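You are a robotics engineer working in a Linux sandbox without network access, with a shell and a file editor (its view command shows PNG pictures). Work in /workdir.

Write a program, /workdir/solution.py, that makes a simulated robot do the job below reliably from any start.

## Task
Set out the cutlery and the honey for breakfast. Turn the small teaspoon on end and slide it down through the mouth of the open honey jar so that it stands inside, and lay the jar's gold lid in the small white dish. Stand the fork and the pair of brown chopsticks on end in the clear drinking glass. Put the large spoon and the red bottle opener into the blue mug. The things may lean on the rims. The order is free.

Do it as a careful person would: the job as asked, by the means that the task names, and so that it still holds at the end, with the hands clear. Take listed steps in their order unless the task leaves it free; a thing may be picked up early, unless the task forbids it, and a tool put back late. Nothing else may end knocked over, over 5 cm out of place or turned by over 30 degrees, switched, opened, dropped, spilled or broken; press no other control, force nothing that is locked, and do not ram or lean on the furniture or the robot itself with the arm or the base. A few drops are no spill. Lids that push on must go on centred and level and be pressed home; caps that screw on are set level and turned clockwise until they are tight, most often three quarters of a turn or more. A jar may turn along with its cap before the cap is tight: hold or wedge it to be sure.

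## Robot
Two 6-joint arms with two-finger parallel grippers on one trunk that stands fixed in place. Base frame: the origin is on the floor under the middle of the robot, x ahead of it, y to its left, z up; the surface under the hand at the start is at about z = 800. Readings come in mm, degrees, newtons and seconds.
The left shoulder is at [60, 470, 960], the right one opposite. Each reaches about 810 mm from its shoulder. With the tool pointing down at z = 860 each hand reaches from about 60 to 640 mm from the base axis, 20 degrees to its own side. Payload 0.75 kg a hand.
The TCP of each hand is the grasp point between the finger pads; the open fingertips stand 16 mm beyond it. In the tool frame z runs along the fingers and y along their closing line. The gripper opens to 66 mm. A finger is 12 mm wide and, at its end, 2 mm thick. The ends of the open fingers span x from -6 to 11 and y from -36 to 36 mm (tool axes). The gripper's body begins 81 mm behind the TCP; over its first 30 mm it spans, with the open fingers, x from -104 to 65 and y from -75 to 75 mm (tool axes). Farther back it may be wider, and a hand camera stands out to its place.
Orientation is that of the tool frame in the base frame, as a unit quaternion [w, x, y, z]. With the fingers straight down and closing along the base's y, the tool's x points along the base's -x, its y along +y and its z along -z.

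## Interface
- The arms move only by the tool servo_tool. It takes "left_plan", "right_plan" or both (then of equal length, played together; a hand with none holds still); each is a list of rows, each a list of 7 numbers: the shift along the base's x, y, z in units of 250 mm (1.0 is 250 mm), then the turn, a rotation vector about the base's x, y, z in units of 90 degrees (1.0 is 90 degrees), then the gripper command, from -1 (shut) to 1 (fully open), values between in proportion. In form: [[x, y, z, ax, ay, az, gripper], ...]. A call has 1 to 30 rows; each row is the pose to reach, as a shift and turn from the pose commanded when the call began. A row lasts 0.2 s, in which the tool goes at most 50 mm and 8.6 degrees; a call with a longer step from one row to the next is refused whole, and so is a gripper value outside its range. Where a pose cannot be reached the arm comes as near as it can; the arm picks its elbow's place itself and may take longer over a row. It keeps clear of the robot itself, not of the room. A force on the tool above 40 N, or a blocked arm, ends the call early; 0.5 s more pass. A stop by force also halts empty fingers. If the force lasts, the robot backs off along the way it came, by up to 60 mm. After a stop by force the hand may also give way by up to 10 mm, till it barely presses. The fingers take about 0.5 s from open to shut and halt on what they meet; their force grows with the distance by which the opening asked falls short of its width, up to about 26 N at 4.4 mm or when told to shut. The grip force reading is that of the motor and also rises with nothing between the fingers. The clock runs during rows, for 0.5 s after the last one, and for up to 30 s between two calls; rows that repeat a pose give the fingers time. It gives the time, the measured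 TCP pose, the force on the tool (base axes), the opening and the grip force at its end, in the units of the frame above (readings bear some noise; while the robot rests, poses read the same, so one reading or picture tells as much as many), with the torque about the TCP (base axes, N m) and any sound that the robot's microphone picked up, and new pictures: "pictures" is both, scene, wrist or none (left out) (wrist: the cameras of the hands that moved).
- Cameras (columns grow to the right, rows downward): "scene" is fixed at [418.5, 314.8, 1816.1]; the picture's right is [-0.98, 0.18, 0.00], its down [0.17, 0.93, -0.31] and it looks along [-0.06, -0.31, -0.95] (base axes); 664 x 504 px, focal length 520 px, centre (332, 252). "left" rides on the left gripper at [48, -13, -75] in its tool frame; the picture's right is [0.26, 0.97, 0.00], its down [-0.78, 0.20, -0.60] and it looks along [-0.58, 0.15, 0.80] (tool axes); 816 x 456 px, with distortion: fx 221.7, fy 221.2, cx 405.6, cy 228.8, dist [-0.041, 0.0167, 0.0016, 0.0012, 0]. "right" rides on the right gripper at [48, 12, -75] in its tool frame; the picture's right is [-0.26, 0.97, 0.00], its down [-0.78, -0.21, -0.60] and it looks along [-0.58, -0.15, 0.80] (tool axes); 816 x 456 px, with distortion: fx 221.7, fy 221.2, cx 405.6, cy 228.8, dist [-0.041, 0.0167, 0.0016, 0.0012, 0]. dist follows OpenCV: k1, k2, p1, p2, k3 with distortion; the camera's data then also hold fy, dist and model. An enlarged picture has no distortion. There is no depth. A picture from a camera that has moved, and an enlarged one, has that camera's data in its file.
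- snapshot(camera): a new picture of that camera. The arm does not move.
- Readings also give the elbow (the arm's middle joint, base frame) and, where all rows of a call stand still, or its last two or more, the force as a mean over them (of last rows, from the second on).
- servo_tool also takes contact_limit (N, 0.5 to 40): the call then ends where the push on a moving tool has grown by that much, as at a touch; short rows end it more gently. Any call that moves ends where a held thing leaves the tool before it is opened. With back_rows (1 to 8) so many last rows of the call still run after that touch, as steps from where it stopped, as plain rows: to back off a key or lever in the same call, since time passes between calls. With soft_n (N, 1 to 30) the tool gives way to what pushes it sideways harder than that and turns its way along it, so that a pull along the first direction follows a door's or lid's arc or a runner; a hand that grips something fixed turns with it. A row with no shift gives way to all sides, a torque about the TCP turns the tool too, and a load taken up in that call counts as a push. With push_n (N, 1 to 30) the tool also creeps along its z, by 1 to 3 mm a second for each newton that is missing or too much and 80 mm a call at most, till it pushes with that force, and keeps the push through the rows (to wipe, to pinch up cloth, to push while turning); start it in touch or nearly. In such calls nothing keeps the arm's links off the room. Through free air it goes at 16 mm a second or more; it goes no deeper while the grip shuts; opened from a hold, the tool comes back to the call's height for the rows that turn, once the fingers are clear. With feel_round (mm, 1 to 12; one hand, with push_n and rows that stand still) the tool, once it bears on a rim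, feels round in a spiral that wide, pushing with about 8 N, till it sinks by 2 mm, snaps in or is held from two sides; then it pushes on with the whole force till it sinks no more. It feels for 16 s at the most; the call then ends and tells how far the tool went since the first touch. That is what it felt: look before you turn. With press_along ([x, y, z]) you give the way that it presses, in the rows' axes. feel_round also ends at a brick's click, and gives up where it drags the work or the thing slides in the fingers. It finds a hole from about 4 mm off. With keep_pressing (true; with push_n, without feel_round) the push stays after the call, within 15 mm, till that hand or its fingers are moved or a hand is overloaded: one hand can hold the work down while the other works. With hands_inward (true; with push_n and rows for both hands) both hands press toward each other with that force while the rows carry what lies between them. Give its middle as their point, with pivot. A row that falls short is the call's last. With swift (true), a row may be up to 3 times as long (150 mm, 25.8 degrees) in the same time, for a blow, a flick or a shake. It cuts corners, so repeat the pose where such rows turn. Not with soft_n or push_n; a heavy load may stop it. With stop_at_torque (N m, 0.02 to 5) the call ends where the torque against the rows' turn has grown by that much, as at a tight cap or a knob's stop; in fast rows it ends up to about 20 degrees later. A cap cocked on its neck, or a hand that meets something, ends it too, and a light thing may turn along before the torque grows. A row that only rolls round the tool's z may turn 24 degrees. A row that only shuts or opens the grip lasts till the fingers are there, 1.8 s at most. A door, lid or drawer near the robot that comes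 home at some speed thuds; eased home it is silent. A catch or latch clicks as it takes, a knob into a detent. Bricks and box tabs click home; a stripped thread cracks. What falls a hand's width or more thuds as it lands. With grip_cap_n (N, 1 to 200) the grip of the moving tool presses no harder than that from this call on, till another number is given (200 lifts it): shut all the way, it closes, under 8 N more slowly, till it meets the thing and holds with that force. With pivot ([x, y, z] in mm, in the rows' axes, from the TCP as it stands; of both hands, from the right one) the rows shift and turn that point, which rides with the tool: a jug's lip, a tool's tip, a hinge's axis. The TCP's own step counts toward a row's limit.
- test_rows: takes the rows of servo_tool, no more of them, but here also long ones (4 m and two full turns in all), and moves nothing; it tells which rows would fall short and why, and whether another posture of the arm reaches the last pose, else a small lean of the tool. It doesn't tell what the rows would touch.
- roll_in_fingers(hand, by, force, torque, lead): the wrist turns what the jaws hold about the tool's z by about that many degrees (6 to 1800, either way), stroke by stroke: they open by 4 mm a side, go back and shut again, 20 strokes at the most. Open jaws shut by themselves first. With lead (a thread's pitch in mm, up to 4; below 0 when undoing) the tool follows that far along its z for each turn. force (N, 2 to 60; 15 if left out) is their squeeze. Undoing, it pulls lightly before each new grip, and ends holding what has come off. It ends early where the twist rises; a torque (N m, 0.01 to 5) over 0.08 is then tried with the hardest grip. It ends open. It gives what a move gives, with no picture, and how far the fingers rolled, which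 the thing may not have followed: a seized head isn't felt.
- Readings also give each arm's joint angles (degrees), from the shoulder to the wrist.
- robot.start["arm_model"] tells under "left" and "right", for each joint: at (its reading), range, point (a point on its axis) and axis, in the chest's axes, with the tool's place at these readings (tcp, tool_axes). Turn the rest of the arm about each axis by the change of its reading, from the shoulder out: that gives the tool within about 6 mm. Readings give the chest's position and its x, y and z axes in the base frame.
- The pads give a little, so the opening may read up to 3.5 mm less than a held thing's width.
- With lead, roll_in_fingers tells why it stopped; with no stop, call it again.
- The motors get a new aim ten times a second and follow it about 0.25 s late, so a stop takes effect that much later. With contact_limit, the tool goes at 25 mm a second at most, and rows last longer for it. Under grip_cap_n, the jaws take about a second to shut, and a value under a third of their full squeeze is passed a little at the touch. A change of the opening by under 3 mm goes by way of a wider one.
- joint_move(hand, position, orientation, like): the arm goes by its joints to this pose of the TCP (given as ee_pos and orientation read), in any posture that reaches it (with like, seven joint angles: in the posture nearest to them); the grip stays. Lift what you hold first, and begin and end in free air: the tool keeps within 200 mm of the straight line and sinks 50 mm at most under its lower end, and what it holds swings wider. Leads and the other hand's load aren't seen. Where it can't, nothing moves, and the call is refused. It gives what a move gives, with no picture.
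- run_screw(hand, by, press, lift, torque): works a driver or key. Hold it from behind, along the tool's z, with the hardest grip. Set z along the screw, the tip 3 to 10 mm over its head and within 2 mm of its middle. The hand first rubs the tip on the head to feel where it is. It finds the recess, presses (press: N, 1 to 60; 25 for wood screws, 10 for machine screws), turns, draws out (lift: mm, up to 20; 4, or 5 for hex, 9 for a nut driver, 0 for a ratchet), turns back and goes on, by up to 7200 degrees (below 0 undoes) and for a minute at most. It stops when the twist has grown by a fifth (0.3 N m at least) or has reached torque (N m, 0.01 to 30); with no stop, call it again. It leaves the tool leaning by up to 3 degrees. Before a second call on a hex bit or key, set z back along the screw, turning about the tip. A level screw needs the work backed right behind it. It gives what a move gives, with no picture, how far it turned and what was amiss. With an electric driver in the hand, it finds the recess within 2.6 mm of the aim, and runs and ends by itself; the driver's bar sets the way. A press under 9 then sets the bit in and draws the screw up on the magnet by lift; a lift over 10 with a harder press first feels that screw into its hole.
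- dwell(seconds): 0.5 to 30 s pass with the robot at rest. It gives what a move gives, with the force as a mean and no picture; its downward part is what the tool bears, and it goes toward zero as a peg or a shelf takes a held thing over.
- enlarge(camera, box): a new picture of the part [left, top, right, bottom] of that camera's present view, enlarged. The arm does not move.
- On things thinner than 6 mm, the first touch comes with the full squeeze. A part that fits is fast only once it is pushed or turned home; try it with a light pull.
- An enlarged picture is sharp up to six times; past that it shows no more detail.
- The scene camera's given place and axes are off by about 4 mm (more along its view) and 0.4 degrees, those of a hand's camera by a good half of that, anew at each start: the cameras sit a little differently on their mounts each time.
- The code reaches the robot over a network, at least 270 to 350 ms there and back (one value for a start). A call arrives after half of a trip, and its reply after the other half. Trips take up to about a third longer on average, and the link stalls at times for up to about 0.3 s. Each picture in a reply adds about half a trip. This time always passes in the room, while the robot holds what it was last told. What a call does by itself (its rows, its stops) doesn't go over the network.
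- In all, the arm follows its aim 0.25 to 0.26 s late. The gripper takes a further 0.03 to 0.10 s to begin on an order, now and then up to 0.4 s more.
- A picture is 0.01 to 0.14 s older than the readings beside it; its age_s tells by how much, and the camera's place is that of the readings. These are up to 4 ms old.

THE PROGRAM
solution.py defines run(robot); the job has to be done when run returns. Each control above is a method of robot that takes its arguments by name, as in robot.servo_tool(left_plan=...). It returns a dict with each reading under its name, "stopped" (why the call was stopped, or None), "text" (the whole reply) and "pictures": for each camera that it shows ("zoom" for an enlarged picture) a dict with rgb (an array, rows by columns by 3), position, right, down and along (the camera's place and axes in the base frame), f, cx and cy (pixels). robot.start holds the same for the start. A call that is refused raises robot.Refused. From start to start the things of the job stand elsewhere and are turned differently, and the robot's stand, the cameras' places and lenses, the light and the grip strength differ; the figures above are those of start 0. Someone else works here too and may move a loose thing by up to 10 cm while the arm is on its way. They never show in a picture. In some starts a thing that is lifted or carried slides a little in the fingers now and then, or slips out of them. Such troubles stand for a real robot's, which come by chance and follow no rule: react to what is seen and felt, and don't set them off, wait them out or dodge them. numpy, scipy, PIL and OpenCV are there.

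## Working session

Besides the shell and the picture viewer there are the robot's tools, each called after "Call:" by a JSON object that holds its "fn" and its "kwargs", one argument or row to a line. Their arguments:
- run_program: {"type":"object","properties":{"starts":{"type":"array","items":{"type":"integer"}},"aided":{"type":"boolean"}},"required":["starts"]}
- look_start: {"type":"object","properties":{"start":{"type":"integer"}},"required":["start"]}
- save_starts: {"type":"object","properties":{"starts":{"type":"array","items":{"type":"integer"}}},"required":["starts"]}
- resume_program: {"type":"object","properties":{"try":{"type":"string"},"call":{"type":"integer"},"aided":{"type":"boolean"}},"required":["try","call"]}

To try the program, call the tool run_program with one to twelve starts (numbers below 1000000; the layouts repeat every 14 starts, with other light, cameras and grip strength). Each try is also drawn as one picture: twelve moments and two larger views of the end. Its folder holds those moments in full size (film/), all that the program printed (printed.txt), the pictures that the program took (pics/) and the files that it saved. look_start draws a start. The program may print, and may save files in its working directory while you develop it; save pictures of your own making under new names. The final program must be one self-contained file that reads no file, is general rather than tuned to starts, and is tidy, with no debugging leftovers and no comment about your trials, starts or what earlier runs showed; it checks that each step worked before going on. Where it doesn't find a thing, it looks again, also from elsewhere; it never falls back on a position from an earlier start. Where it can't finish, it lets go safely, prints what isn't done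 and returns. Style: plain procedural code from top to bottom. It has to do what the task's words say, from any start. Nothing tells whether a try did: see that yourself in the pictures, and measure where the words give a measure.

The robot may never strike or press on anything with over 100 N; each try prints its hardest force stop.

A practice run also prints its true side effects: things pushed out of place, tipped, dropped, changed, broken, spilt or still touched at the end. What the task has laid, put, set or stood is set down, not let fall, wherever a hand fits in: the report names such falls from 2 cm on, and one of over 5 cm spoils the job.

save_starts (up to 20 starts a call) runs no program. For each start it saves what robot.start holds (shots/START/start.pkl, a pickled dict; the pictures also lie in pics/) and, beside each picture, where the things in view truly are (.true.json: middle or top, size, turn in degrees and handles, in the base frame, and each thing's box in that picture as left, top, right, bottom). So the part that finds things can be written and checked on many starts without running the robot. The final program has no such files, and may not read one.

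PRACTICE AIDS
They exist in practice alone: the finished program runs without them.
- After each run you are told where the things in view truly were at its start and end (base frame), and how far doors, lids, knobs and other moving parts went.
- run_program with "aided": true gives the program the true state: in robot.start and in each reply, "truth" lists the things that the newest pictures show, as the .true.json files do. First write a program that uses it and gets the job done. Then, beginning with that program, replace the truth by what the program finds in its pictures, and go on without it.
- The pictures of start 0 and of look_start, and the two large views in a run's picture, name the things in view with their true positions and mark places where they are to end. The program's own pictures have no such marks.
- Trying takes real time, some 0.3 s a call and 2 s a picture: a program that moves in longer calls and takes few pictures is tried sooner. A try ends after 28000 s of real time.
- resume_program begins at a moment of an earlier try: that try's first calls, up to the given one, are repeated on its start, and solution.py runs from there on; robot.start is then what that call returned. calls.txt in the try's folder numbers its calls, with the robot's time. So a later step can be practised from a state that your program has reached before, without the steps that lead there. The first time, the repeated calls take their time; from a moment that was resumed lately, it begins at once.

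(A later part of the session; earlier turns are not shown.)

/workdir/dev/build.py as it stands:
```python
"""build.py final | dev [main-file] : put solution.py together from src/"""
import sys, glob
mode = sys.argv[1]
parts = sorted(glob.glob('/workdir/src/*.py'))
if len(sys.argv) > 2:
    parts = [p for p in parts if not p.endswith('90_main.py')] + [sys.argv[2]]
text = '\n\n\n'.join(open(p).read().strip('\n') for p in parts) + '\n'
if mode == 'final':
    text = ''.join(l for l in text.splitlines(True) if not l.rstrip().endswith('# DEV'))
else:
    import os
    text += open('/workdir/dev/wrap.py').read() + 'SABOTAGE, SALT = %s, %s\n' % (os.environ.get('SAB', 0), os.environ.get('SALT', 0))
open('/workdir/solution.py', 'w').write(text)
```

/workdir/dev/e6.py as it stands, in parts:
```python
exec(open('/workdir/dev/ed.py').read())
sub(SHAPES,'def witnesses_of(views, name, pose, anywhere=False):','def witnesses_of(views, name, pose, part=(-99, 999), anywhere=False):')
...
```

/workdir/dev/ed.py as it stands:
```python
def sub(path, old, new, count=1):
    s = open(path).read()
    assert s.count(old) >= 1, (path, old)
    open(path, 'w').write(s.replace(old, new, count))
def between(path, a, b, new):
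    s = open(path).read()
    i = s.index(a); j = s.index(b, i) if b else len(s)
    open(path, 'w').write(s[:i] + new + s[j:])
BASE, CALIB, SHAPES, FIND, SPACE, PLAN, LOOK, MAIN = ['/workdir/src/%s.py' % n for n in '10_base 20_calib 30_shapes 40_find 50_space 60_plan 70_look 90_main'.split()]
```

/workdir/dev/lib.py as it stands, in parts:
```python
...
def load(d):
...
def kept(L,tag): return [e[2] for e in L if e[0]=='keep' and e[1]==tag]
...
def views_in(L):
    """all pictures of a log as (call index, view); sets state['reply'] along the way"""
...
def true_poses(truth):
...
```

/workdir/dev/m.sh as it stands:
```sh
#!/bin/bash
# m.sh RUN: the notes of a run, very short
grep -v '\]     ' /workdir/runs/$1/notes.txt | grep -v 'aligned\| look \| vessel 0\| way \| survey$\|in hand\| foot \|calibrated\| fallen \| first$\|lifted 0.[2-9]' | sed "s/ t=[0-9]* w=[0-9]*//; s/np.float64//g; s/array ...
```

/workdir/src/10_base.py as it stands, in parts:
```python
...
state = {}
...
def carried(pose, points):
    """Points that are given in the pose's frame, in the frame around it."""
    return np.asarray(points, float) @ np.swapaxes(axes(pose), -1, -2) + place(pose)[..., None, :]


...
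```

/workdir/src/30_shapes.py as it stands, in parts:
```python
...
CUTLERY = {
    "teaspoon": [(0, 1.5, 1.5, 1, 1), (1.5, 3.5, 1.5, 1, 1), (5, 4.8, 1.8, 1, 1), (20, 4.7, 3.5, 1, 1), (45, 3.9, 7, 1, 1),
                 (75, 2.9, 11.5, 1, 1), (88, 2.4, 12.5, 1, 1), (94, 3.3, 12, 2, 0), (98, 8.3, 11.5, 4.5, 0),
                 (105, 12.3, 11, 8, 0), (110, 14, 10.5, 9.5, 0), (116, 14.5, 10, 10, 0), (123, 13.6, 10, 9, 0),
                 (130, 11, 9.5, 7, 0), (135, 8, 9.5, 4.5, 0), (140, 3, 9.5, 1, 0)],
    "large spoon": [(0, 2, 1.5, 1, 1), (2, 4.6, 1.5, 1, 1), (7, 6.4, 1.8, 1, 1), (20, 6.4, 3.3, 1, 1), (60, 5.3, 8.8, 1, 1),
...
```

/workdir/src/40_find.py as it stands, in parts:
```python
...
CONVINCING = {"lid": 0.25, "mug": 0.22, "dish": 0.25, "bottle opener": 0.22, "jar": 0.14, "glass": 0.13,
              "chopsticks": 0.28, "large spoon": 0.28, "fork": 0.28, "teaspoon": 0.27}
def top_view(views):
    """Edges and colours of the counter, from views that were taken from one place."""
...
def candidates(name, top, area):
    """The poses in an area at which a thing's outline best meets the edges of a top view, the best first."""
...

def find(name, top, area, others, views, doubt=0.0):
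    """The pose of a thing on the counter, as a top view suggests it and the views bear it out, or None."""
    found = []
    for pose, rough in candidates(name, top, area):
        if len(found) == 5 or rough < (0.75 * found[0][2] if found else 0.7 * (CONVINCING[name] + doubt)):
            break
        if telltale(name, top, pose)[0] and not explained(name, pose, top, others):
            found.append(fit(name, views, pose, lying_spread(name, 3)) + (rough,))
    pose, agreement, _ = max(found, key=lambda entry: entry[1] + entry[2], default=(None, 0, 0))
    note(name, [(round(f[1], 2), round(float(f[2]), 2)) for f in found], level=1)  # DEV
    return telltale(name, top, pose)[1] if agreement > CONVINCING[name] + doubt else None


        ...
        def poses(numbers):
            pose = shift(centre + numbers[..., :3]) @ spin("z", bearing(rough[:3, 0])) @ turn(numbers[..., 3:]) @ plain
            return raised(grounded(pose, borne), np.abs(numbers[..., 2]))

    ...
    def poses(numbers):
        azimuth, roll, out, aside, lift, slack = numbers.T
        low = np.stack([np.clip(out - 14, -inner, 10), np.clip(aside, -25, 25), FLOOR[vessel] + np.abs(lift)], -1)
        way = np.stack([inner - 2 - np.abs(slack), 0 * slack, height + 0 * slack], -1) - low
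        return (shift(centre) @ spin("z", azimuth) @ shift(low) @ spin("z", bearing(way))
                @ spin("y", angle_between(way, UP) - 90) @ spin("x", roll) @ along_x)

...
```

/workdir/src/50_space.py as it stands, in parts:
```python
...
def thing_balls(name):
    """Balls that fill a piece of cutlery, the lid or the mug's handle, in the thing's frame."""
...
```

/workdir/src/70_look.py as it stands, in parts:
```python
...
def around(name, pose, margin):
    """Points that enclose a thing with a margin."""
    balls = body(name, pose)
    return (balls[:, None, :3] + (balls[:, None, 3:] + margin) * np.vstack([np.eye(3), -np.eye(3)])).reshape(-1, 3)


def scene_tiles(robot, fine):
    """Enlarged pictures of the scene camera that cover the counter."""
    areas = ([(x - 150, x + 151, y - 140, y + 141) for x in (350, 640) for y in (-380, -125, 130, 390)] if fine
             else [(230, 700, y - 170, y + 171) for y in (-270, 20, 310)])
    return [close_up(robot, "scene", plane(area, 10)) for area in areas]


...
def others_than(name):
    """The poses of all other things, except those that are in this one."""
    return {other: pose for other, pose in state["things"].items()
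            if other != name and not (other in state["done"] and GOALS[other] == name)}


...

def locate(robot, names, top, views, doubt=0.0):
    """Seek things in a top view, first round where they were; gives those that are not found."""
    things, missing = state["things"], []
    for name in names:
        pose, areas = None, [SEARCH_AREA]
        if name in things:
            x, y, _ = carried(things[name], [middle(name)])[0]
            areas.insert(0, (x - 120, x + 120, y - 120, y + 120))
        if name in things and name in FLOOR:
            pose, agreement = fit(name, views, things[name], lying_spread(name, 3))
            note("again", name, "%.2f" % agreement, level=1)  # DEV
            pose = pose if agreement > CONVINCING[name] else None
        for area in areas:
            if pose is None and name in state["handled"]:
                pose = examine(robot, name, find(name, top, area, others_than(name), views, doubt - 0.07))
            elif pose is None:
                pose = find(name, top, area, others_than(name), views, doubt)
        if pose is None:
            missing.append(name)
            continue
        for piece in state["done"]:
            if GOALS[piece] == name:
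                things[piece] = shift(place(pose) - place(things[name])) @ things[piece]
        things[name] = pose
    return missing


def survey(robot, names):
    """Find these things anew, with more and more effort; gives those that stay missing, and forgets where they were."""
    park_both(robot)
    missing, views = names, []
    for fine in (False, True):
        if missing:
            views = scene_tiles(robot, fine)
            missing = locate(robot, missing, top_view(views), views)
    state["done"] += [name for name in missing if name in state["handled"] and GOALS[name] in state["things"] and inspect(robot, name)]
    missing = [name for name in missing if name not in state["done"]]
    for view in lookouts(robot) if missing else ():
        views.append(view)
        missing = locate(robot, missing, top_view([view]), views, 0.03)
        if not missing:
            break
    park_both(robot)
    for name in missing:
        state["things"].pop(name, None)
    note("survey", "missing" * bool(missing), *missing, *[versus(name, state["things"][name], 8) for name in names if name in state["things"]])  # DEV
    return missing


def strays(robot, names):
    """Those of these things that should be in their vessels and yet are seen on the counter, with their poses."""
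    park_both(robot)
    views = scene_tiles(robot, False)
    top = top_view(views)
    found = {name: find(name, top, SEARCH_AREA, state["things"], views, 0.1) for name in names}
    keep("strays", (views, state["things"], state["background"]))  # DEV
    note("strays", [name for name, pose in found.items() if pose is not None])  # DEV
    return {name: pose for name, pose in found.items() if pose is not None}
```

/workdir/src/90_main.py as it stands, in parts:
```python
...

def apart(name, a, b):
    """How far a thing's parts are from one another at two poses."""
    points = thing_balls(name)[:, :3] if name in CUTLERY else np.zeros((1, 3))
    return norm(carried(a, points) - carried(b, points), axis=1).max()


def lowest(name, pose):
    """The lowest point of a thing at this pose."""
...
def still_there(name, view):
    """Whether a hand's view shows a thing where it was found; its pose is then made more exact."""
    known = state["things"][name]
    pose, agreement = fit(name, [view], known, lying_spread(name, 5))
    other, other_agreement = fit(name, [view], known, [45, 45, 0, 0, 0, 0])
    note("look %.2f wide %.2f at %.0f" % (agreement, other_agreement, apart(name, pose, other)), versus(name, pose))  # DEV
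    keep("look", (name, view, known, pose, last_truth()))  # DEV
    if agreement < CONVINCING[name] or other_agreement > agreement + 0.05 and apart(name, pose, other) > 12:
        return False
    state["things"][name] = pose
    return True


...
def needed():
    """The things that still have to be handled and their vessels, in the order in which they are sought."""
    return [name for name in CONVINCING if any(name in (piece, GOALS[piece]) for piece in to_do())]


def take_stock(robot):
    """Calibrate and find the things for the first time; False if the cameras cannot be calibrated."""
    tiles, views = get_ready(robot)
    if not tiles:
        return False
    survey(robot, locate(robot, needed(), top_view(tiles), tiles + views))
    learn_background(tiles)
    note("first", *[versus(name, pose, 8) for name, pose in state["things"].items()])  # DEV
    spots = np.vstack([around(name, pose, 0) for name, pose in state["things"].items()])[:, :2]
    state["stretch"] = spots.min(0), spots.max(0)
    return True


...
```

View /workdir/pics/ts69.png

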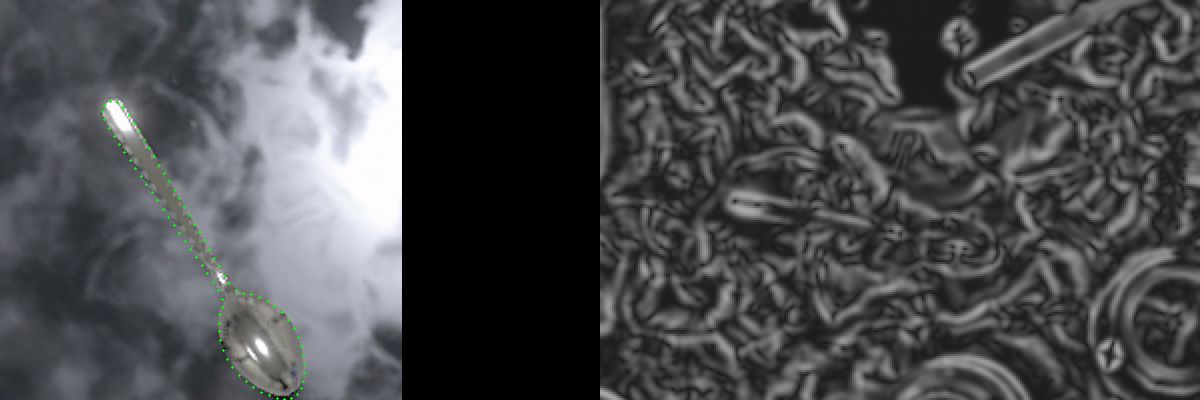

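```bash
cd /workdir && python3 - <<'EOF'
import glob,re,numpy as np
S={}
for f in sorted(glob.glob('runs/01[2-7]_start*/notes.txt')):
    seen=set()
    for l in open(f):
        if ' first' in l: break
        m=re.match(r'\[(\d+) .*?\]\s{4,}([a-z ]+) (\[.*\])',l)
        if m and m.group(2) not in seen and m.group(2) in('lid','mug','dish','bottle opener','jar','glass','chopsticks','large spoon','fork','teaspoon'):
            seen.add(m.group(2)); c=eval(m.group(3))
            if not c: print(f,m.group(2),'none'); continue
            k=max(range(len(c)),key=lambda i:c[i][0]+c[i][1]); rest=[x[0] for i,x in enumerate(c) if i!=k]
            S.setdefault(m.group(2),[]).append((c[k][0],c[k][1],k,max(rest,default=0),f.split('/')[1]))
for n,s in S.items():
    a=np.array([x[:4] for x in s]); print(n,len(s),'agree low',np.sort(a[:,0])[:5],'rough low',np.sort(a[:,1])[:4],'rank',np.bincount(a[:,2].astype(int)),'rest high',np.sort(a[:,3])[-5:])
EOF
for s in 64 65 66 67 68 70 71 72 77; do echo "== $s"; dev/m.sh 017_start$s | grep -v 'strays \[\]' | grep -v ' shut ' | tr '\n' ';' | sed 's/err\[[^]]*\]//g; s/\[[0-9]*\] //g' | cut -c1-1300; echo; done
```

```text
lid 48 agree low [0.44 0.46 0.46 0.47 0.47] rough low [0.47 0.47 0.48 0.49] rank [48] rest high [0.   0.   0.   0.18 0.24]
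mug 48 agree low [0.48 0.48 0.49 0.5  0.51] rough low [0.37 0.42 0.43 0.44] rank [48] rest high [0.   0.   0.   0.   0.16]
dish 48 agree low [0.43 0.43 0.45 0.46 0.46] rough low [0.37 0.37 0.37 0.38] rank [48] rest high [0. 0. 0. 0. 0.]
bottle opener 48 agree low [0.37 0.38 0.38 0.39 0.4 ] rough low [0.3  0.34 0.35 0.35] rank [48] rest high [0. 0. 0. 0. 0.]
jar 48 agree low [0.24 0.24 0.24 0.25 0.25] rough low [0.24 0.25 0.25 0.25] rank [48] rest high [0. 0. 0. 0. 0.]
glass 46 agree low [0.18 0.19 0.19 0.2  0.2 ] rough low [0.18 0.18 0.19 0.19] rank [46] rest high [0.06 0.06 0.07 0.08 0.09]
chopsticks 45 agree low [0.52 0.55 0.56 0.56 0.56] rough low [0.28 0.3  0.31 0.33] rank [45] rest high [0.45 0.45 0.46 0.56 0.57]
large spoon 41 agree low [0.45 0.48 0.5  0.53 0.53] rough low [0.3  0.31 0.31 0.32] rank [41] rest high [0.32 0.32 0.32 0.33 0.34]
fork 40 agree low [0.42 0.44 0.44 0.44 0.45] rough low [0.31 0.33 0.33 0.34] rank [40] rest high [0.24 0.26 0.27 0.27 0.28]
teaspoon 39 agree low [0.26 0.42 0.42 0.48 0.48] rough low [0.24 0.25 0.27 0.28] rank [35  3  0  0  1] rest high [0.24 0.25 0.26 0.26 0.27]
== 64
lid t 0 r 0 b 0 e0 x 0 left c 0.2;swing False;in vessel lid 0.36 ;teaspoon e1 x 27 t 14 r 180 b 0 right c 2.2;swing 4;in vessel teaspoon 0.24 ;bottle opener e1 x 30 t 14 r 0 b 0 right c 0.6;swing 5;in vessel bottle opener 0.31 ;large spoon e-1 x 112 t 6 r 0 b 0 right c 7.7;swing 2;in vessel large spoon 0.16 ;fork e1 x 84 t 14 r 0 b 0 left c 0.3;swing 2;in vessel fork 0.23 ;chopsticks e1 x 112 t 14 r 180 b 0 left c 2.5;swing 9;in vessel chopsticks 0.27 ;spent joint 2/6s enlar 122/302s servo 145/784s snaps 43/120s cpu 174 MB 254;

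== 65
lid t 0 r 0 b 0 e0 x 0 left c 0.3;swing False;in vessel lid 0.35 ;teaspoon e1 x 18 t -3 r 180 b 0 right c 3.4;swing 5;in vessel teaspoon 0.19 ;bottle opener e1 x 20 t 6 r 0 b 0 right c 1.1;lifted 0.00 21.0;swing 6;in vessel bottle opener 0.33 ;large spoon e-1 x 112 t 14 r 0 b 0 right c 6.3;swing 4;in vessel large spoon 0.23 ;fork e1 x 84 t 14 r 0 b 0 left c 0.4;swing 2;in vessel fork 0.20 ;chopsticks e1 x 112 t 14 r 0 b 0 right c 2.6;swing 3;in vessel chopsticks 0.22 ;spent joint 2/5s enlar 116/268s servo 142/686s snaps 42/114s cpu 161 MB 244;

== 66
lid t 0 r 0 b 0 e0 x 0 left c 0.3;swing False;in vessel lid 0.39 ;teaspoon no plan e1 x 70 t -6 r 0 b 0 c 0.17 right [440. 20. 800.] -90.00;swing 2;examined teaspoon 0.47 0 [ 0.5 -6.2 57. ] ;teaspoon e1 x 27 t 14 r 180 b 0 left c 0.8;swing 3;in vessel teaspoon 0.20 ;bottle opener e1 x 30 t 14 r 0 b 0 right c 0.5;swing 5;in vessel bottle opener 0.39 ;large spoon e-1 x 112 t 22 r 0 b 0 right c 5.0;large spoon e-1 x 112 t 22 r 0 b 0 right c 4.9;swing 9;in vessel large spoon 0.25 ;fork e1 x 66 t 22 r 180 b 0 left c 1.0;swing 7;in vessel fork 0.20 ;chopsticks e1 x 112 t 14 r 180 b 0 left c 2.2;swing 5;in vessel chopsticks 0.24 ;spent joint 2/4s enlar 141/328s servo 167/794s snaps 45/120s cpu 182 MB 252;

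== 67
lid t 0 r 0 b 0 e0 x 0 left c 0.3;swing False;in vessel lid 0.38 ;teaspoon e1 x 27 t 14 r 180 b 0 right c 2.4;swing 5;in vessel teaspoon 0.24 ;bottle opener e1 x 30 t 14 r 0 b 0 right c 0.6;swing 8;in vessel bottle opener 0.27 ;large spoon e-1 x 112 t 22 r 180 b 0 right c 4.5;swing 7;in vessel large spoon 0.16 ;fork e1 x 84 t 6 r 0 b -10 left c 2.8;swing 2;in vessel fork 0.25 ;chopsticks e1 x 112 t 14 r 0 b 0 left c 3.1;swing 3;in vessel chopsticks 0.23 ;spent joint 2/5s enlar 116/286s servo 148/770s snaps 42/117s cpu 179 MB 257;

== 68
first lid[12.7 -0.1 0. ] mug[12.4 -2.6 0. ] dish[13.1 -0.5 0. ] bott[13.2 0.7 -0.5] jar[13.7 -1.6 0. ] gl;lid t 0 r 0 b 0 e0 x 0 left c 0.2;swing False;in vessel lid 0.40 ;survey mug[12.1 -2.5 0. ] bott[13.2 1. -0.5] jar[11.7 -0.9 0. ] glas[12.1 -2.2 0. ] chop[11.6 -0.8 0.3] l;teaspoon e1 x 27 t 14 r 180 b 0 right c 0.8;survey mug[12.1 -2.5 0. ] bott[13.2 1. -0.5] jar[11.6 -1. 0. ] glas[12.4 -2.3 0. ] chop[11.6 -0.8 0.3] la;teaspoon no plan e1 x 57 t -6 r 0 b 0 c 0.10 right [319.4 -55. 800. ] -30.00;swing 4;blocked 28.2 29;examined teaspoon 0.31 0 [ 0.5 19.7 53.8] ;survey mug[12.1 -2.5 0. ] bott[13.2 1. -0.5] jar[11.6 -0.9 0. ] glas[12.2 -2.3 0. ] chop[11.6 -0.8 0.3] ;teaspoon e1 x 27 t 22 r 180 b 0 right c 1.5;swing 7;in vessel teaspoon 0.25 ;survey mug[12.1 -2.5 0. ] bott[13.2 1. -0.5] glas[12.3 -2.3 0. ] chop[11.6 -0.8 0.3] larg[11.3 -1.3 0. ];bottle opener e1 x 30 t 14 r 180 b 0 right c 0.7;swing 2;in vessel bottle opener 0.27 ;survey mug[12.1 -2.5 0. ] glas[12.2 -2.3 0. ] chop[11.6 -0.8 0.3] larg[11.3 -1.3 0. ] fork[12.5 -0.5 0. ;large spoon e-1 x 112 t 6 r 180 b 0 right c 5.9;swing 9;in vessel large spoon 0.24 ;survey glas[12.2 -2.3 0. ] chop[11.6 -0.8 0.3] fork[12.5 -0.5 0. ];fork e1 x 84 t 14 r 0 b 0 left c 0.4;swing 3;in vessel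 fork 0.29 ;survey glas[11.7 -2.8 0. ] chop[

== 70
lid t 0 r 0 b 0 e0 x 0 left c 0.3;swing False;in vessel lid 0.38 ;teaspoon no plan e1 x 70 t -30 r 180 b 0 c 2.01 left [ 440. -120. 800.] 90.0;teaspoon no plan e1 x 57 t -6 r 180 b 0 c 0.23 right [500.6 -85. 800. ] 150.0;swing 5;examined teaspoon 0.33 1 [ -0.1 -11.2 56.2] ;teaspoon e1 x 18 t -3 r 180 b 0 right c 3.9;examined teaspoon 0.33 1 [-0.5 -9.4 56.5] ;teaspoon e1 x 18 t -3 r 180 b 0 right c 2.8;swing False;in vessel teaspoon 0.22 ;bottle opener e1 x 30 t 14 r 0 b 0 right c 0.5;swing 8;in vessel bottle opener 0.34 ;large spoon e-1 x 112 t 22 r 180 b 0 right c 5.4;swing 7;in vessel large spoon 0.20 ;fork e1 x 84 t 14 r 0 b 0 left c 0.3;swing 3;in vessel fork 0.25 ;chopsticks e1 x 112 t 14 r 180 b 0 left c 3.3;swing 6;in vessel chopsticks 0.26 ;spent joint 2/5s enlar 138/323s servo 185/886s snaps 46/121s cpu 208 MB 244;

== 71
lid t 0 r 0 b 0 e0 x 0 left c 0.2;swing False;in vessel lid 0.38 ;teaspoon e1 x 27 t 6 r 180 b 0 right c 2.8;swing 12;in vessel teaspoon 0.22 ;bottle opener e1 x 30 t 14 r 0 b 0 right c 0.6;swing 10;in vessel bottle opener 0.31 ;large spoon e-1 x 112 t 22 r 180 b 0 right c 4.4;swing 5;in vessel large spoon 0.23 ;fork e1 x 84 t 14 r 0 b 0 left c 0.3;swing 2;in vessel fork 0.20 ;chopsticks e1 x 112 t 6 r 0 b 0 right c 2.6;swing 4;in vessel chopsticks 0.26 ;spent joint 2/5s enlar 116/271s servo 142/713s snaps 42/118s cpu 169 MB 246;

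== 72
lid t 0 r 0 b 0 e0 x 0 left c 0.3;swing False;in vessel lid 0.39 ;teaspoon e1 x 27 t 14 r 180 b 0 right c 0.7;swing 3;in vessel teaspoon 0.16 ;bottle opener e1 x 30 t 14 r 0 b 0 right c 0.7;swing 9;in vessel bottle opener 0.38 ;large spoon e-1 x 112 t 6 r 0 b 0 right c 5.9;swing 5;in vessel large spoon 0.24 ;fork e1 x 84 t 14 r 0 b 0 left c 0.3;swing 3;in vessel fork 0.23 ;chopsticks e1 x 112 t 22 r 180 b 0 left c 2.8;swing 5;in vessel chopsticks 0.28 ;spent joint 2/4s enlar 116/274s servo 145/726s snaps 42/113s cpu 165 MB 245;

== 77
lid t 0 r 0 b 0 e0 x 0 left c 0.3;swing False;in vessel lid 0.42 ;teaspoon e1 x 27 t 14 r 0 b 0 left c 0.8;examined teaspoon 0.47 0 [ 0.1 -2.9 57.2] ;teaspoon e1 x 27 t 14 r 0 b 0 left c 1.0;lifted 0.00 7.5;swing False;in vessel teaspoon 0.19 ;bottle opener e1 x 30 t 14 r 0 b 0 right c 0.7;swing 7;in vessel bottle opener 0.29 ;large spoon e-1 x 112 t 14 r 0 b 0 right c 4.0;swing 5;stopped servo_tool stopped in row 10 right the held thing left the tool; the commanded pose is now the m;examined large spoon 0.29 26 [ -4.1 -0.4 -57.2] ;large spoon e-1 x 112 t 22 r 180 b 0 right c 7.7;swing 11;in vessel large spoon 0.23 ;fork e1 x 84 t 14 r 0 b 0 left c 0.3;swing 2;in vessel fork 0.27 ;chopsticks e1 x 112 t 14 r 0 b 0 left c 2.2;swing 8;in vessel chopsticks 0.25 ;spent joint 2/5s enlar 152/362s servo 183/876s snaps 49/133s cpu 208 MB 253;
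```

```bash
cd /workdir && python3 - <<'EOF'
exec(open('/workdir/dev/ed.py').read())
sub(FIND,'''def find(name, top, area, others, views, doubt=0.0):
    """The pose of a thing on the counter, as a top view suggests it and the views bear it out, or None."""
    found = []
    for pose, rough in candidates(name, top, area):
        if len(found) == 5 or rough < (0.75 * found[0][2] if found else 0.7 * (CONVINCING[name] + doubt)):
            break
''','''def find(name, top, area, others, views, strictness):
    """The pose of a thing on the counter, as a top view suggests it and the views bear it out, or None."""
    found, least = [], strictness * CONVINCING[name]
    for pose, rough in candidates(name, top, area):
        plain = any(agreement > 1.25 * CONVINCING[name] for _, agreement, _ in found)
        if len(found) >= (5 if plain else 20) or rough < (0.75 * found[0][2] if found else 0.7 * least):
            break
''')
sub(FIND,'if agreement > CONVINCING[name] + doubt else None','if agreement > least else None')
sub(FIND,'[:40]]]','[:60]]]')
sub(LOOK,'def locate(robot, names, top, views, doubt=0.0):','def locate(robot, names, top, views, strictness=1.0):')
sub(LOOK,'views, doubt - 0.07))','views, 0.74 * strictness))')
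sub(LOOK,'others_than(name), views, doubt)','others_than(name), views, strictness)')
sub(LOOK,'top_view([view]), views, 0.03)','top_view([view]), views, 1.12)')
sub(LOOK,'state["things"], views, 0.1) for','state["things"], views, 1.38) for')
sub(LOOK,'''    state["done"] += [name for name in missing''','''    # Where a hand's camera has looked in vain, the scene camera's word is not enough.
    missing += [name for name, pose in state.pop("doubted", {}).items()
                if name not in missing and apart(name, pose, state["things"][name]) < 15]
    state["done"] += [name for name in missing''')
sub(LOOK,'missing, views = names, []','missing, views = list(names), []')
sub(MAIN,'''apart(name, pose, other) > 12:
        return False''','''apart(name, pose, other) > 12:
        state["doubted"] = {name: known}
        return False''')
sub(MAIN,'''    survey(robot, locate(robot, needed(), top_view(tiles), tiles + views))
''','''    sources = [tiles] + [[view] for view in views]
    survey(robot, [name for name in needed() if all(locate(robot, [name], top_view(source), tiles + views, 1.3) for source in sources)])
''')
# move apart() next to around()
a='''def apart(name, a, b):
    """How far a thing's parts are from one another at two poses."""
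    points = thing_balls(name)[:, :3] if name in CUTLERY else np.zeros((1, 3))
    return norm(carried(a, points) - carried(b, points), axis=1).max()


'''
sub(MAIN,a,'')
sub(LOOK,'def scene_tiles(',a+'def scene_tiles(')
EOF
grep -n doubt src/*.py; grep calibrated runs/017_start68/notes.txt; cat src/20_calib.py
```

```text
src/70_look.py:147:    missing += [name for name, pose in state.pop("doubted", {}).items()
src/90_main.py:39:        state["doubted"] = {name: known}
[38 t=77 w=241]  calibrated [196, 142, 209, 59, 86, 156, 159, 106, 204, 119, 130, 104] [ 0.5  0.1  0.1 -1.6 -3.7  0.7] [ 0.3  0.2 -0.3 -1.1 -2.6  4.6]
# ---------------------------------------------------------------- calibration
# The pattern of the counter, as the scene camera maps it, is found again in the hand cameras' pictures.
# That gives the joints' offsets and the errors of all three camera mounts.

MAP_AREA, MAP_STEP, PATCH = (200, 790, -520, 540), 1.5, 14
EXPECTED_ERRORS = {"left": [1.5, 1, 1.5, 4, 3, 3], "right": [1.5, 1, 1.5, 4, 3, 3],
                   "left camera": [1.5, 1.5, 1.5, 0.2, 0.2, 0.2], "right camera": [1.5, 1.5, 1.5, 0.2, 0.2, 0.2],
                   "scene camera": [4, 4, 6, 0.4, 0.4, 0.4]}


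def pattern(colours, seen):
    """The counter's pattern at an even contrast, and where the counter is bare."""
    smooth = cv2.GaussianBlur(colours, (0, 0), 0.8)
    grey = smooth.mean(-1)
    filled = np.where(seen, grey, np.median(grey[seen]) if seen.any() else 0)
    ground = cv2.medianBlur(np.clip(filled, 0, 255).astype(np.uint8), 31).astype(np.float32)
    odd = (grey + 8 > 1.7 * (ground + 8)) | (grey > 110) | (np.ptp(smooth, axis=-1) > 10 + 0.25 * grey) | ~seen
    bare = (cv2.dilate(odd.astype(np.uint8), np.ones((5, 5), np.uint8)) == 0).astype(np.float32)

    def blur(a, sigma):
        return cv2.GaussianBlur(a * bare, (0, 0), sigma) / (cv2.GaussianBlur(bare, (0, 0), sigma) + 1e-4)

    fine = blur(np.log(colours.mean(-1) + 8), 1.3)
    detail = fine - blur(fine, 6)
    return np.tanh(0.7 * detail / (np.sqrt(blur(detail ** 2, 6)) + 0.015)) * bare, bare


def map_counter(views):
    points = plane(MAP_AREA, MAP_STEP)
    state["map"] = {"points": points, "pattern": pattern(*mosaic(views, points))[0],
                    "view": views[0], "eye": camera_pose(views[0])}


def correlate(view, eye, reach):
    """Patches of the view, put on the map by this camera pose, and how well each fits the map round there."""
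    points = state["map"]["points"]
    colours, seen = sample(view, points, eye)
    mine, bare = pattern(colours, seen & (unit(place(eye) - points)[..., 2] > 0.35))
    known = cv2.copyMakeBorder(state["map"]["pattern"], reach, reach, reach, reach, cv2.BORDER_CONSTANT)
    usable = cv2.blur(bare, (2 * PATCH + 1, 2 * PATCH + 1), borderType=cv2.BORDER_CONSTANT) > 0.65
    step = max(7, int(np.sqrt(usable.sum() / 250)))
    cells = [(i, j) for i in range(PATCH, usable.shape[0] - PATCH, step)
             for j in range(PATCH, usable.shape[1] - PATCH, step) if usable[i, j]]
    fits = [cv2.matchTemplate(known[i - PATCH:i + PATCH + 1 + 2 * reach, j - PATCH:j + PATCH + 1 + 2 * reach],
                              mine[i - PATCH:i + PATCH + 1, j - PATCH:j + PATCH + 1], cv2.TM_CCOEFF_NORMED)
            for i, j in cells]
    return np.array([points[cell] for cell in cells]), np.array(fits)


def rough_pose(view):
    """The camera pose, within a wide range, at which most patches fit the map."""
    reach, eye = 36, camera_pose(view)
    places, fits = correlate(view, eye, reach)
    if len(places) < 10:
        return eye
    rays = carried(inv(eye), places)
    slopes = np.array([hit_table(eye @ nudge(e / 2), rays) - hit_table(eye @ nudge(-e / 2), rays) for e in np.eye(6)])
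    fits = np.array([cv2.dilate(np.maximum(fit, 0) ** 3, np.ones((3, 3))) for fit in fits])

    def score(guesses, _):
        cell = np.clip(np.rint(np.tensordot(guesses, slopes[..., :2], 1) / MAP_STEP).astype(int) + reach, 0, 2 * reach)
        return fits[np.arange(len(fits)), cell[..., 0], cell[..., 1]].mean(-1)

    return eye @ nudge(search(score, np.array([8, 8, 8, 3.5, 3.5, 3.5]), range(12), 5000, 1000)[0])


def match_to_map(view, eye, reach):
    """Pairs of rays, from this view and from the scene camera, to the same spots of the counter."""
    mine, theirs, weights = [], [], []
    for spot, fit in zip(*correlate(view, eye, reach)):
        i, j = np.unravel_index(fit.argmax(), fit.shape)
        if fit[i, j] < 0.5 or not (0 < i < 2 * reach and 0 < j < 2 * reach):
            continue
        peak = [k - reach + 0.5 * (a - c) / (a + c - 2 * b - 1e-9)
                for k, (a, b, c) in ((i, fit[i - 1:i + 2, j]), (j, fit[i, j - 1:j + 2]))]
        mine.append(spot)
        theirs.append(spot + MAP_STEP * np.r_[peak, 0])
        weights.append(min(1, (fit[i, j] - 0.3) / 0.5) * min(1, 250 / norm(spot - place(eye))))
    return {"view": view, "weights": np.array(weights)[:, None], "mine": carried(inv(eye), np.reshape(mine, (-1, 3))),
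            "theirs": carried(inv(state["map"]["eye"]), np.reshape(theirs, (-1, 3)))}


def mismatch(match, errors):
    return (hit_table(camera_pose(match["view"], errors), match["mine"])
            - hit_table(camera_pose(state["map"]["view"], errors), match["theirs"]))[:, :2]


def fit_errors(softness):
    """Fit all errors to the matches; a match that is more than softness mm off counts little."""
    names = list(EXPECTED_ERRORS)
    scale = np.concatenate([EXPECTED_ERRORS[name] for name in names])
    x = np.concatenate([state["errors"][name] for name in names])
    weights = np.vstack([match["weights"] for match in state["matches"]])

    def misses(x):
        errors = dict(zip(names, x.reshape(-1, 6)))
        return np.vstack([mismatch(match, errors) for match in state["matches"]])

    for _ in range(2):
        r = misses(x)
        J = np.stack([(misses(x + 0.01 * e) - r) / 0.01 for e in np.eye(len(x))], -1)
        step = np.zeros(len(x))
        for _ in range(10):
            w = 0.5 * weights / (1 + np.sum((r + J @ step) ** 2, -1, keepdims=True) / softness ** 2)
            A = (J * w[..., None]).reshape(-1, len(x))
            step = -np.linalg.solve(A.T @ A + np.diag(scale ** -2.0), A.T @ (r * w).ravel() + x / scale ** 2)
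        x = x + step
    state["errors"] = dict(zip(names, x.reshape(-1, 6)))


def agreeing(match):
    return int(np.sum(norm(mismatch(match, state["errors"]), axis=1) < 2))


def calibrate(scene_views, views):
    """Fit the errors to the hand cameras' views; tells for each hand how many of its views agree with the fit."""
    map_counter(scene_views)
    state["matches"] = [match_to_map(view, rough_pose(view), 6) for view in views]
    for softness in (30, 8, 3):
        fit_errors(softness)
    for reach, softness in ((8, 2.5), (4, 1.5)):
        map_counter(scene_views)
        state["matches"] = [match_to_map(view, camera_pose(view), reach) for view in views]
        fit_errors(softness)
    return {hand: sum(agreeing(m) >= 30 for m in state["matches"] if m["view"]["camera"] == hand) for hand in HANDS}
```

```bash
cd /workdir && grep -h 'in hand\|foot\| shut\| look' runs/017_start68/notes.txt | sed 's/ t=[0-9]* w=[0-9]*//' | cut -c1-130 | sed -n 1,34p; cat > dev/t94.py <<'EOF'
exec(open('/workdir/dev/lib.py').read())
for d in sys.argv[1:]:
    f=open(f'/workdir/runs/{d}/log.pkl','rb'); s=None
    while True:
        e=pickle.load(f)
        if e[0]=='start': s=e[2]
        if e[0]=='keep' and e[1]=='errors': break
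    print(d,s.get('chest position',s.get('chest_position')),e[2]['scene camera'],e[2]['left'],e[2]['right'],e[2]['left camera'][:3],e[2]['right camera'][:3])
EOF
python3 dev/t94.py $(ls runs | grep 017_)
```

```text
[45]  look 0.51 wide 0.51 at 0 err[12.3 -0.3  0. ]
[47]  look 0.63 wide 0.63 at 0 err[11.9 -0.8  0. ]
[51]  shut 58.5 59.0 [ 1.7  0.3 -1.1]
[58]  in hand 0.51 0.51 58.5 [-0.2 -0.1  1. ] [ 1.1 -0.2  0. ] err[12.1  0.  -1.8]
[61]  in hand 0.43 0.45 58.5 [-0.8 -0.  -0.6] [-0.3 -0.9  0. ] err[12.4  0.2 -1.7]
[61]  foot [ 0.5 -0.2 34.3]
[80]  look 0.49 wide 0.47 at 0 err[11.5 -2.3  0. ]
[82]  look 0.19 wide 0.30 at 58 err[ 21.5 -59.6   0. ]
[90]  look 0.49 wide 0.49 at 0 err[13.6 -0.2  0. ]
[92]  look 0.51 wide 0.51 at 0 err[13.8 -0.3  0. ]
[98]  shut 5.5 7.0 [-0.2 -1.1 -1. ]
[102]  in hand 0.69 0.69 5.5 [0.6 1.7 1.9] [-0.3 -1.6 -0.5] err[11.8  0.6 -2.8]
[125]  look 0.45 wide 0.43 at 3 err[12.  -2.6  0.2]
[127]  look 0.46 wide 0.42 at 2 err[12.3 -1.9  0.2]
[134]  shut 7.2 9.0 [ 0.5  1.4 -0.9]
[138]  in hand 0.36 0.38 7.2 [-1.  -0.2  0.9] [ 8.5 -1.3 -0. ] err[11.2 -1.3 -3.1]
[143]  in hand 0.28 0.28 7.1 [-1.5 -1.9  1.1] [-2.8  0.4 -2.7] err[12.7 -0.8  0.9]
[150]  in hand 0.20 0.20 7.1 [-0.   1.   0.5] [ 0.2  0.2 -0.4] err[12.8 -0.7  0.7]
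[150]  foot [-4.  -1.2 77.1]
[171]  look 0.50 wide 0.49 at 1 err[12.  -0.6 -0.5]
[173]  look 0.57 wide 0.57 at 0 err[12.6  0.  -0.5]
[179]  shut 21.7 23.6 [0.2 1.2 0.9]
[183]  in hand 0.60 0.59 21.7 [ 0.3 -1.5  1.3] [ 2.5 -0.   1.2] err[11.4 -0.9 -2.1]
[188]  in hand 0.34 0.34 21.7 [-2.7  0.6 -0.2] [-10.4  -2.8  -2.7] err[12.7 -1.9  2.1]
[194]  in hand 0.24 0.24 21.7 [ 2.8 -0.1  1.5] [ 3.3 -2.   0.9] err[14.7 -2.2 -0.4]
[194]  foot [-12.5  -6.5  70.5]
[215]  look 0.47 wide 0.46 at 0 err[12.4 -1.   0. ]
[217]  look 0.47 wide 0.47 at 0 err[12.4 -1.1  0. ]
[223]  shut 5.0 6.9 [-1.3  0.6  0.3]
[227]  in hand 0.34 0.34 5.0 [-0.6  0.5 -3.6] [-6.1 -3.6 -2.4] err[13.  -0.1  1.1]
[232]  in hand 0.25 0.25 5.0 [-0.9  1.2  0.4] [ 0.3 -1.9 -2.1] err[11.3 -0.9  2.7]
[238]  in hand 0.23 0.23 5.0 [ 1.7 -0.6  1.1] [3.8 0.7 0.8] err[12.6 -0.5  1.1]
[238]  foot [ -3.9 -20.   75.5]
[259]  look 0.61 wide 0.61 at 0 err[12.4 -1.   0. ]
017_start64 [-0.0, -0.2, 959.9] [ 0.4  0.9  5.1 -0.2  0.1  0.1] [-1.2 -0.  -0.   3.5  0.3 -0.8] [ 0.5  0.  -0.  -1.1 -0.1  4.4] [ 0.6 -0.8 -1.7] [-0.3 -1.  -1.7]
017_start65 [-0.1, -0.2, 960.0] [-2.8 -1.9 -0.8  0.3  0.2  0.3] [ 1.   0.3 -0.2 -2.   0.2  1.8] [-0.2  0.1  0.2 -0.2  1.2 -1.6] [ 0.9 -0.2 -2.2] [-0.7 -0.1 -0.6]
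017_start66 [-0.2, -0.0, 959.9] [-2.9  2.8  1.7 -0.1 -0.2  0.1] [-0.2 -0.1  0.   1.4  0.3 -0.4] [ 0.9  0.1  0.1 -3.5  0.9 -0.5] [ 0.2  2.  -1.9] [ 0.  2. -2.]
017_start67 [0.1, 0.0, 960.0] [ 2.4  0.4  5.8 -0.3 -0.1  0.1] [-0.3  0.2 -0.2  0.2  1.2  2.2] [ 0.4  0.4 -0.5 -0.4  0.9  0.1] [2.7 0.8 0.4] [-0.1 -1.3  2.7]
017_start68 [0.0, -0.1, 959.8] [-3.   2.4 -3.9 -0.6 -0.2  0. ] [ 0.5  0.1  0.1 -1.6 -3.7  0.7] [ 0.3  0.2 -0.3 -1.1 -2.6  4.6] [-0.3 -0.9  1.3] [ 0.5 -0.4  1.7]
017_start69 [-0.0, 0.1, 959.8] [ 3.5 -0.5 -3.3  0.   0.3  0.3] [ 0.3  0.2 -0.2 -0.2 -0.2 -0.7] [-0.5 -0.   0.   0.8  0.2 -0.9] [ 0.7 -0.  -1.6] [-0.6 -0.6  1.8]
017_start70 [0.1, 0.1, 960.1] [-1.9  1.3 -5.3 -0.2 -0.3  0.3] [ 0.8 -0.1  0.3 -1.5 -0.2  0.3] [ 1.   0.1  0.  -3.8  1.5  2.7] [ 0.6  0.9 -2.6] [-0.1  0.3  1.6]
017_start71 [0.0, -0.0, 960.0] [-1.3  1.  -0.7 -0.1 -0.   0.1] [ 0.6  0.2 -0.  -2.2 -0.1 -5.2] [ 0.2 -0.3  0.  -0.1  0.4  0.1] [-1.5  0.7  3.5] [-0.4 -0.5 -6.2]
017_start72 [-0.1, 0.1, 960.0] [-2.8 -0.9  4.8 -0.1 -0.3  0.5] [ 0.6  0.1  0.1 -1.2  0.7 -0.7] [-0.   0.1 -0.1 -0.6  2.3 -1.6] [-2.5 -0.9 -3.9] [-0.5 -1.4 -1.1]
017_start77 [0.0, -0.1, 960.0] [ 0.8 -0.7  6.6  0.   0.1  0.1] [-0.4 -0.  -0.   1.2 -0.4 -0.4] [-0.8 -0.  -0.1  2.3 -0.2  1.7] [ 0.7 -1.1 -0.7] [-1.5 -0.3 -1. ]
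```

```bash
cd /workdir && cat > dev/t95.py <<'EOF'
"""first stock-taking offline"""
exec(open('/workdir/dev/lib.py').read())
LOG=[]
def note(*a,**k): LOG.append(a)
for d in sys.argv[1:]:
    L=load(d); state['errors']=kept(L,'errors')[0]
    n0=0
    for e in L[1:]:
        if e[0]=='keep' and e[1]=='errors': break
        n0+=e[0]!='keep'
    V=[(n,v) for n,v in views_in(L) if n<=n0]
    tiles=[v for n,v in V if v['camera']=='scene']; views=[v for n,v in V if v['camera']!='scene']
    T=true_poses(L[0][2].get('truth') or []); del L
    state.update(things={},done=[],handled={}); state.pop('background',0); LOG.clear(); t0=time.time()
    sources=[tiles]+[[v] for v in views]
    miss=[name for name in needed() if all(locate(None,[name],top_view(source),tiles+views,1.3) for source in sources)]
    print(d,'%.0fs'%(time.time()-t0),'missing',miss,'searches',len(LOG),'fits',sum(len(a[1]) for a in LOG),'off',{n:round(apart(n,p,T[n])) for n,p in state['things'].items() if n in T and apart(n,p,T[n])>14},flush=True)
EOF
R=($(ls runs | grep -E '^01[567]_')); OMP_NUM_THREADS=1 python3 dev/t95.py ${R[@]:0:14} > /tmp/a.txt 2>&1 & OMP_NUM_THREADS=1 python3 dev/t95.py ${R[@]:14} > /tmp/b.txt 2>&1; wait; cat /tmp/a.txt /tmp/b.txt
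```

```text
Still running in the background as job /tmp/bash_jobs.1000/b69daf2f9cc3 (pid 12411).
```

```bash
cat /tmp/a.txt /tmp/b.txt
```

```text
015_start46 57s missing [] searches 10 fits 18 off {}
015_start47 44s missing [] searches 10 fits 13 off {}
015_start48 46s missing [] searches 10 fits 15 off {}
015_start49 36s missing [] searches 10 fits 11 off {}
015_start50 37s missing [] searches 10 fits 14 off {}
015_start51 47s missing [] searches 10 fits 18 off {}
015_start52 38s missing [] searches 10 fits 14 off {}
015_start53 43s missing [] searches 10 fits 16 off {}
016_start54 33s missing [] searches 10 fits 14 off {}
016_start55 39s missing [] searches 10 fits 13 off {}
016_start56 41s missing [] searches 10 fits 12 off {}
016_start57 47s missing [] searches 10 fits 15 off {}
016_start58 51s missing [] searches 10 fits 18 off {}
016_start59 51s missing [] searches 10 fits 16 off {}
016_start60 58s missing [] searches 10 fits 20 off {}
016_start61 48s missing [] searches 10 fits 16 off {}
016_start62 35s missing [] searches 10 fits 12 off {'bottle opener': 15}
016_start63 52s missing [] searches 10 fits 19 off {}
017_start64 34s missing [] searches 10 fits 10 off {}
017_start65 35s missing [] searches 10 fits 12 off {}
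017_start66 34s missing [] searches 10 fits 10 off {}
017_start67 49s missing [] searches 10 fits 17 off {}
017_start68 34s missing [] searches 10 fits 12 off {}
017_start69 51s missing [] searches 10 fits 21 off {}
017_start70 49s missing [] searches 10 fits 15 off {}
017_start71 50s missing [] searches 10 fits 16 off {}
017_start72 45s missing [] searches 10 fits 14 off {}
017_start77 54s missing [] searches 10 fits 17 off {}
```

```bash
cd /workdir && python3 dev/build.py dev && cp -r src old/src_018 && python3 -c "import solution" && rm -f notes.txt log.pkl; du -sh runs; df -h /workdir | tail -1
```

```text
17G	runs
/dev/vda        252G   19G   63G  24% /
```

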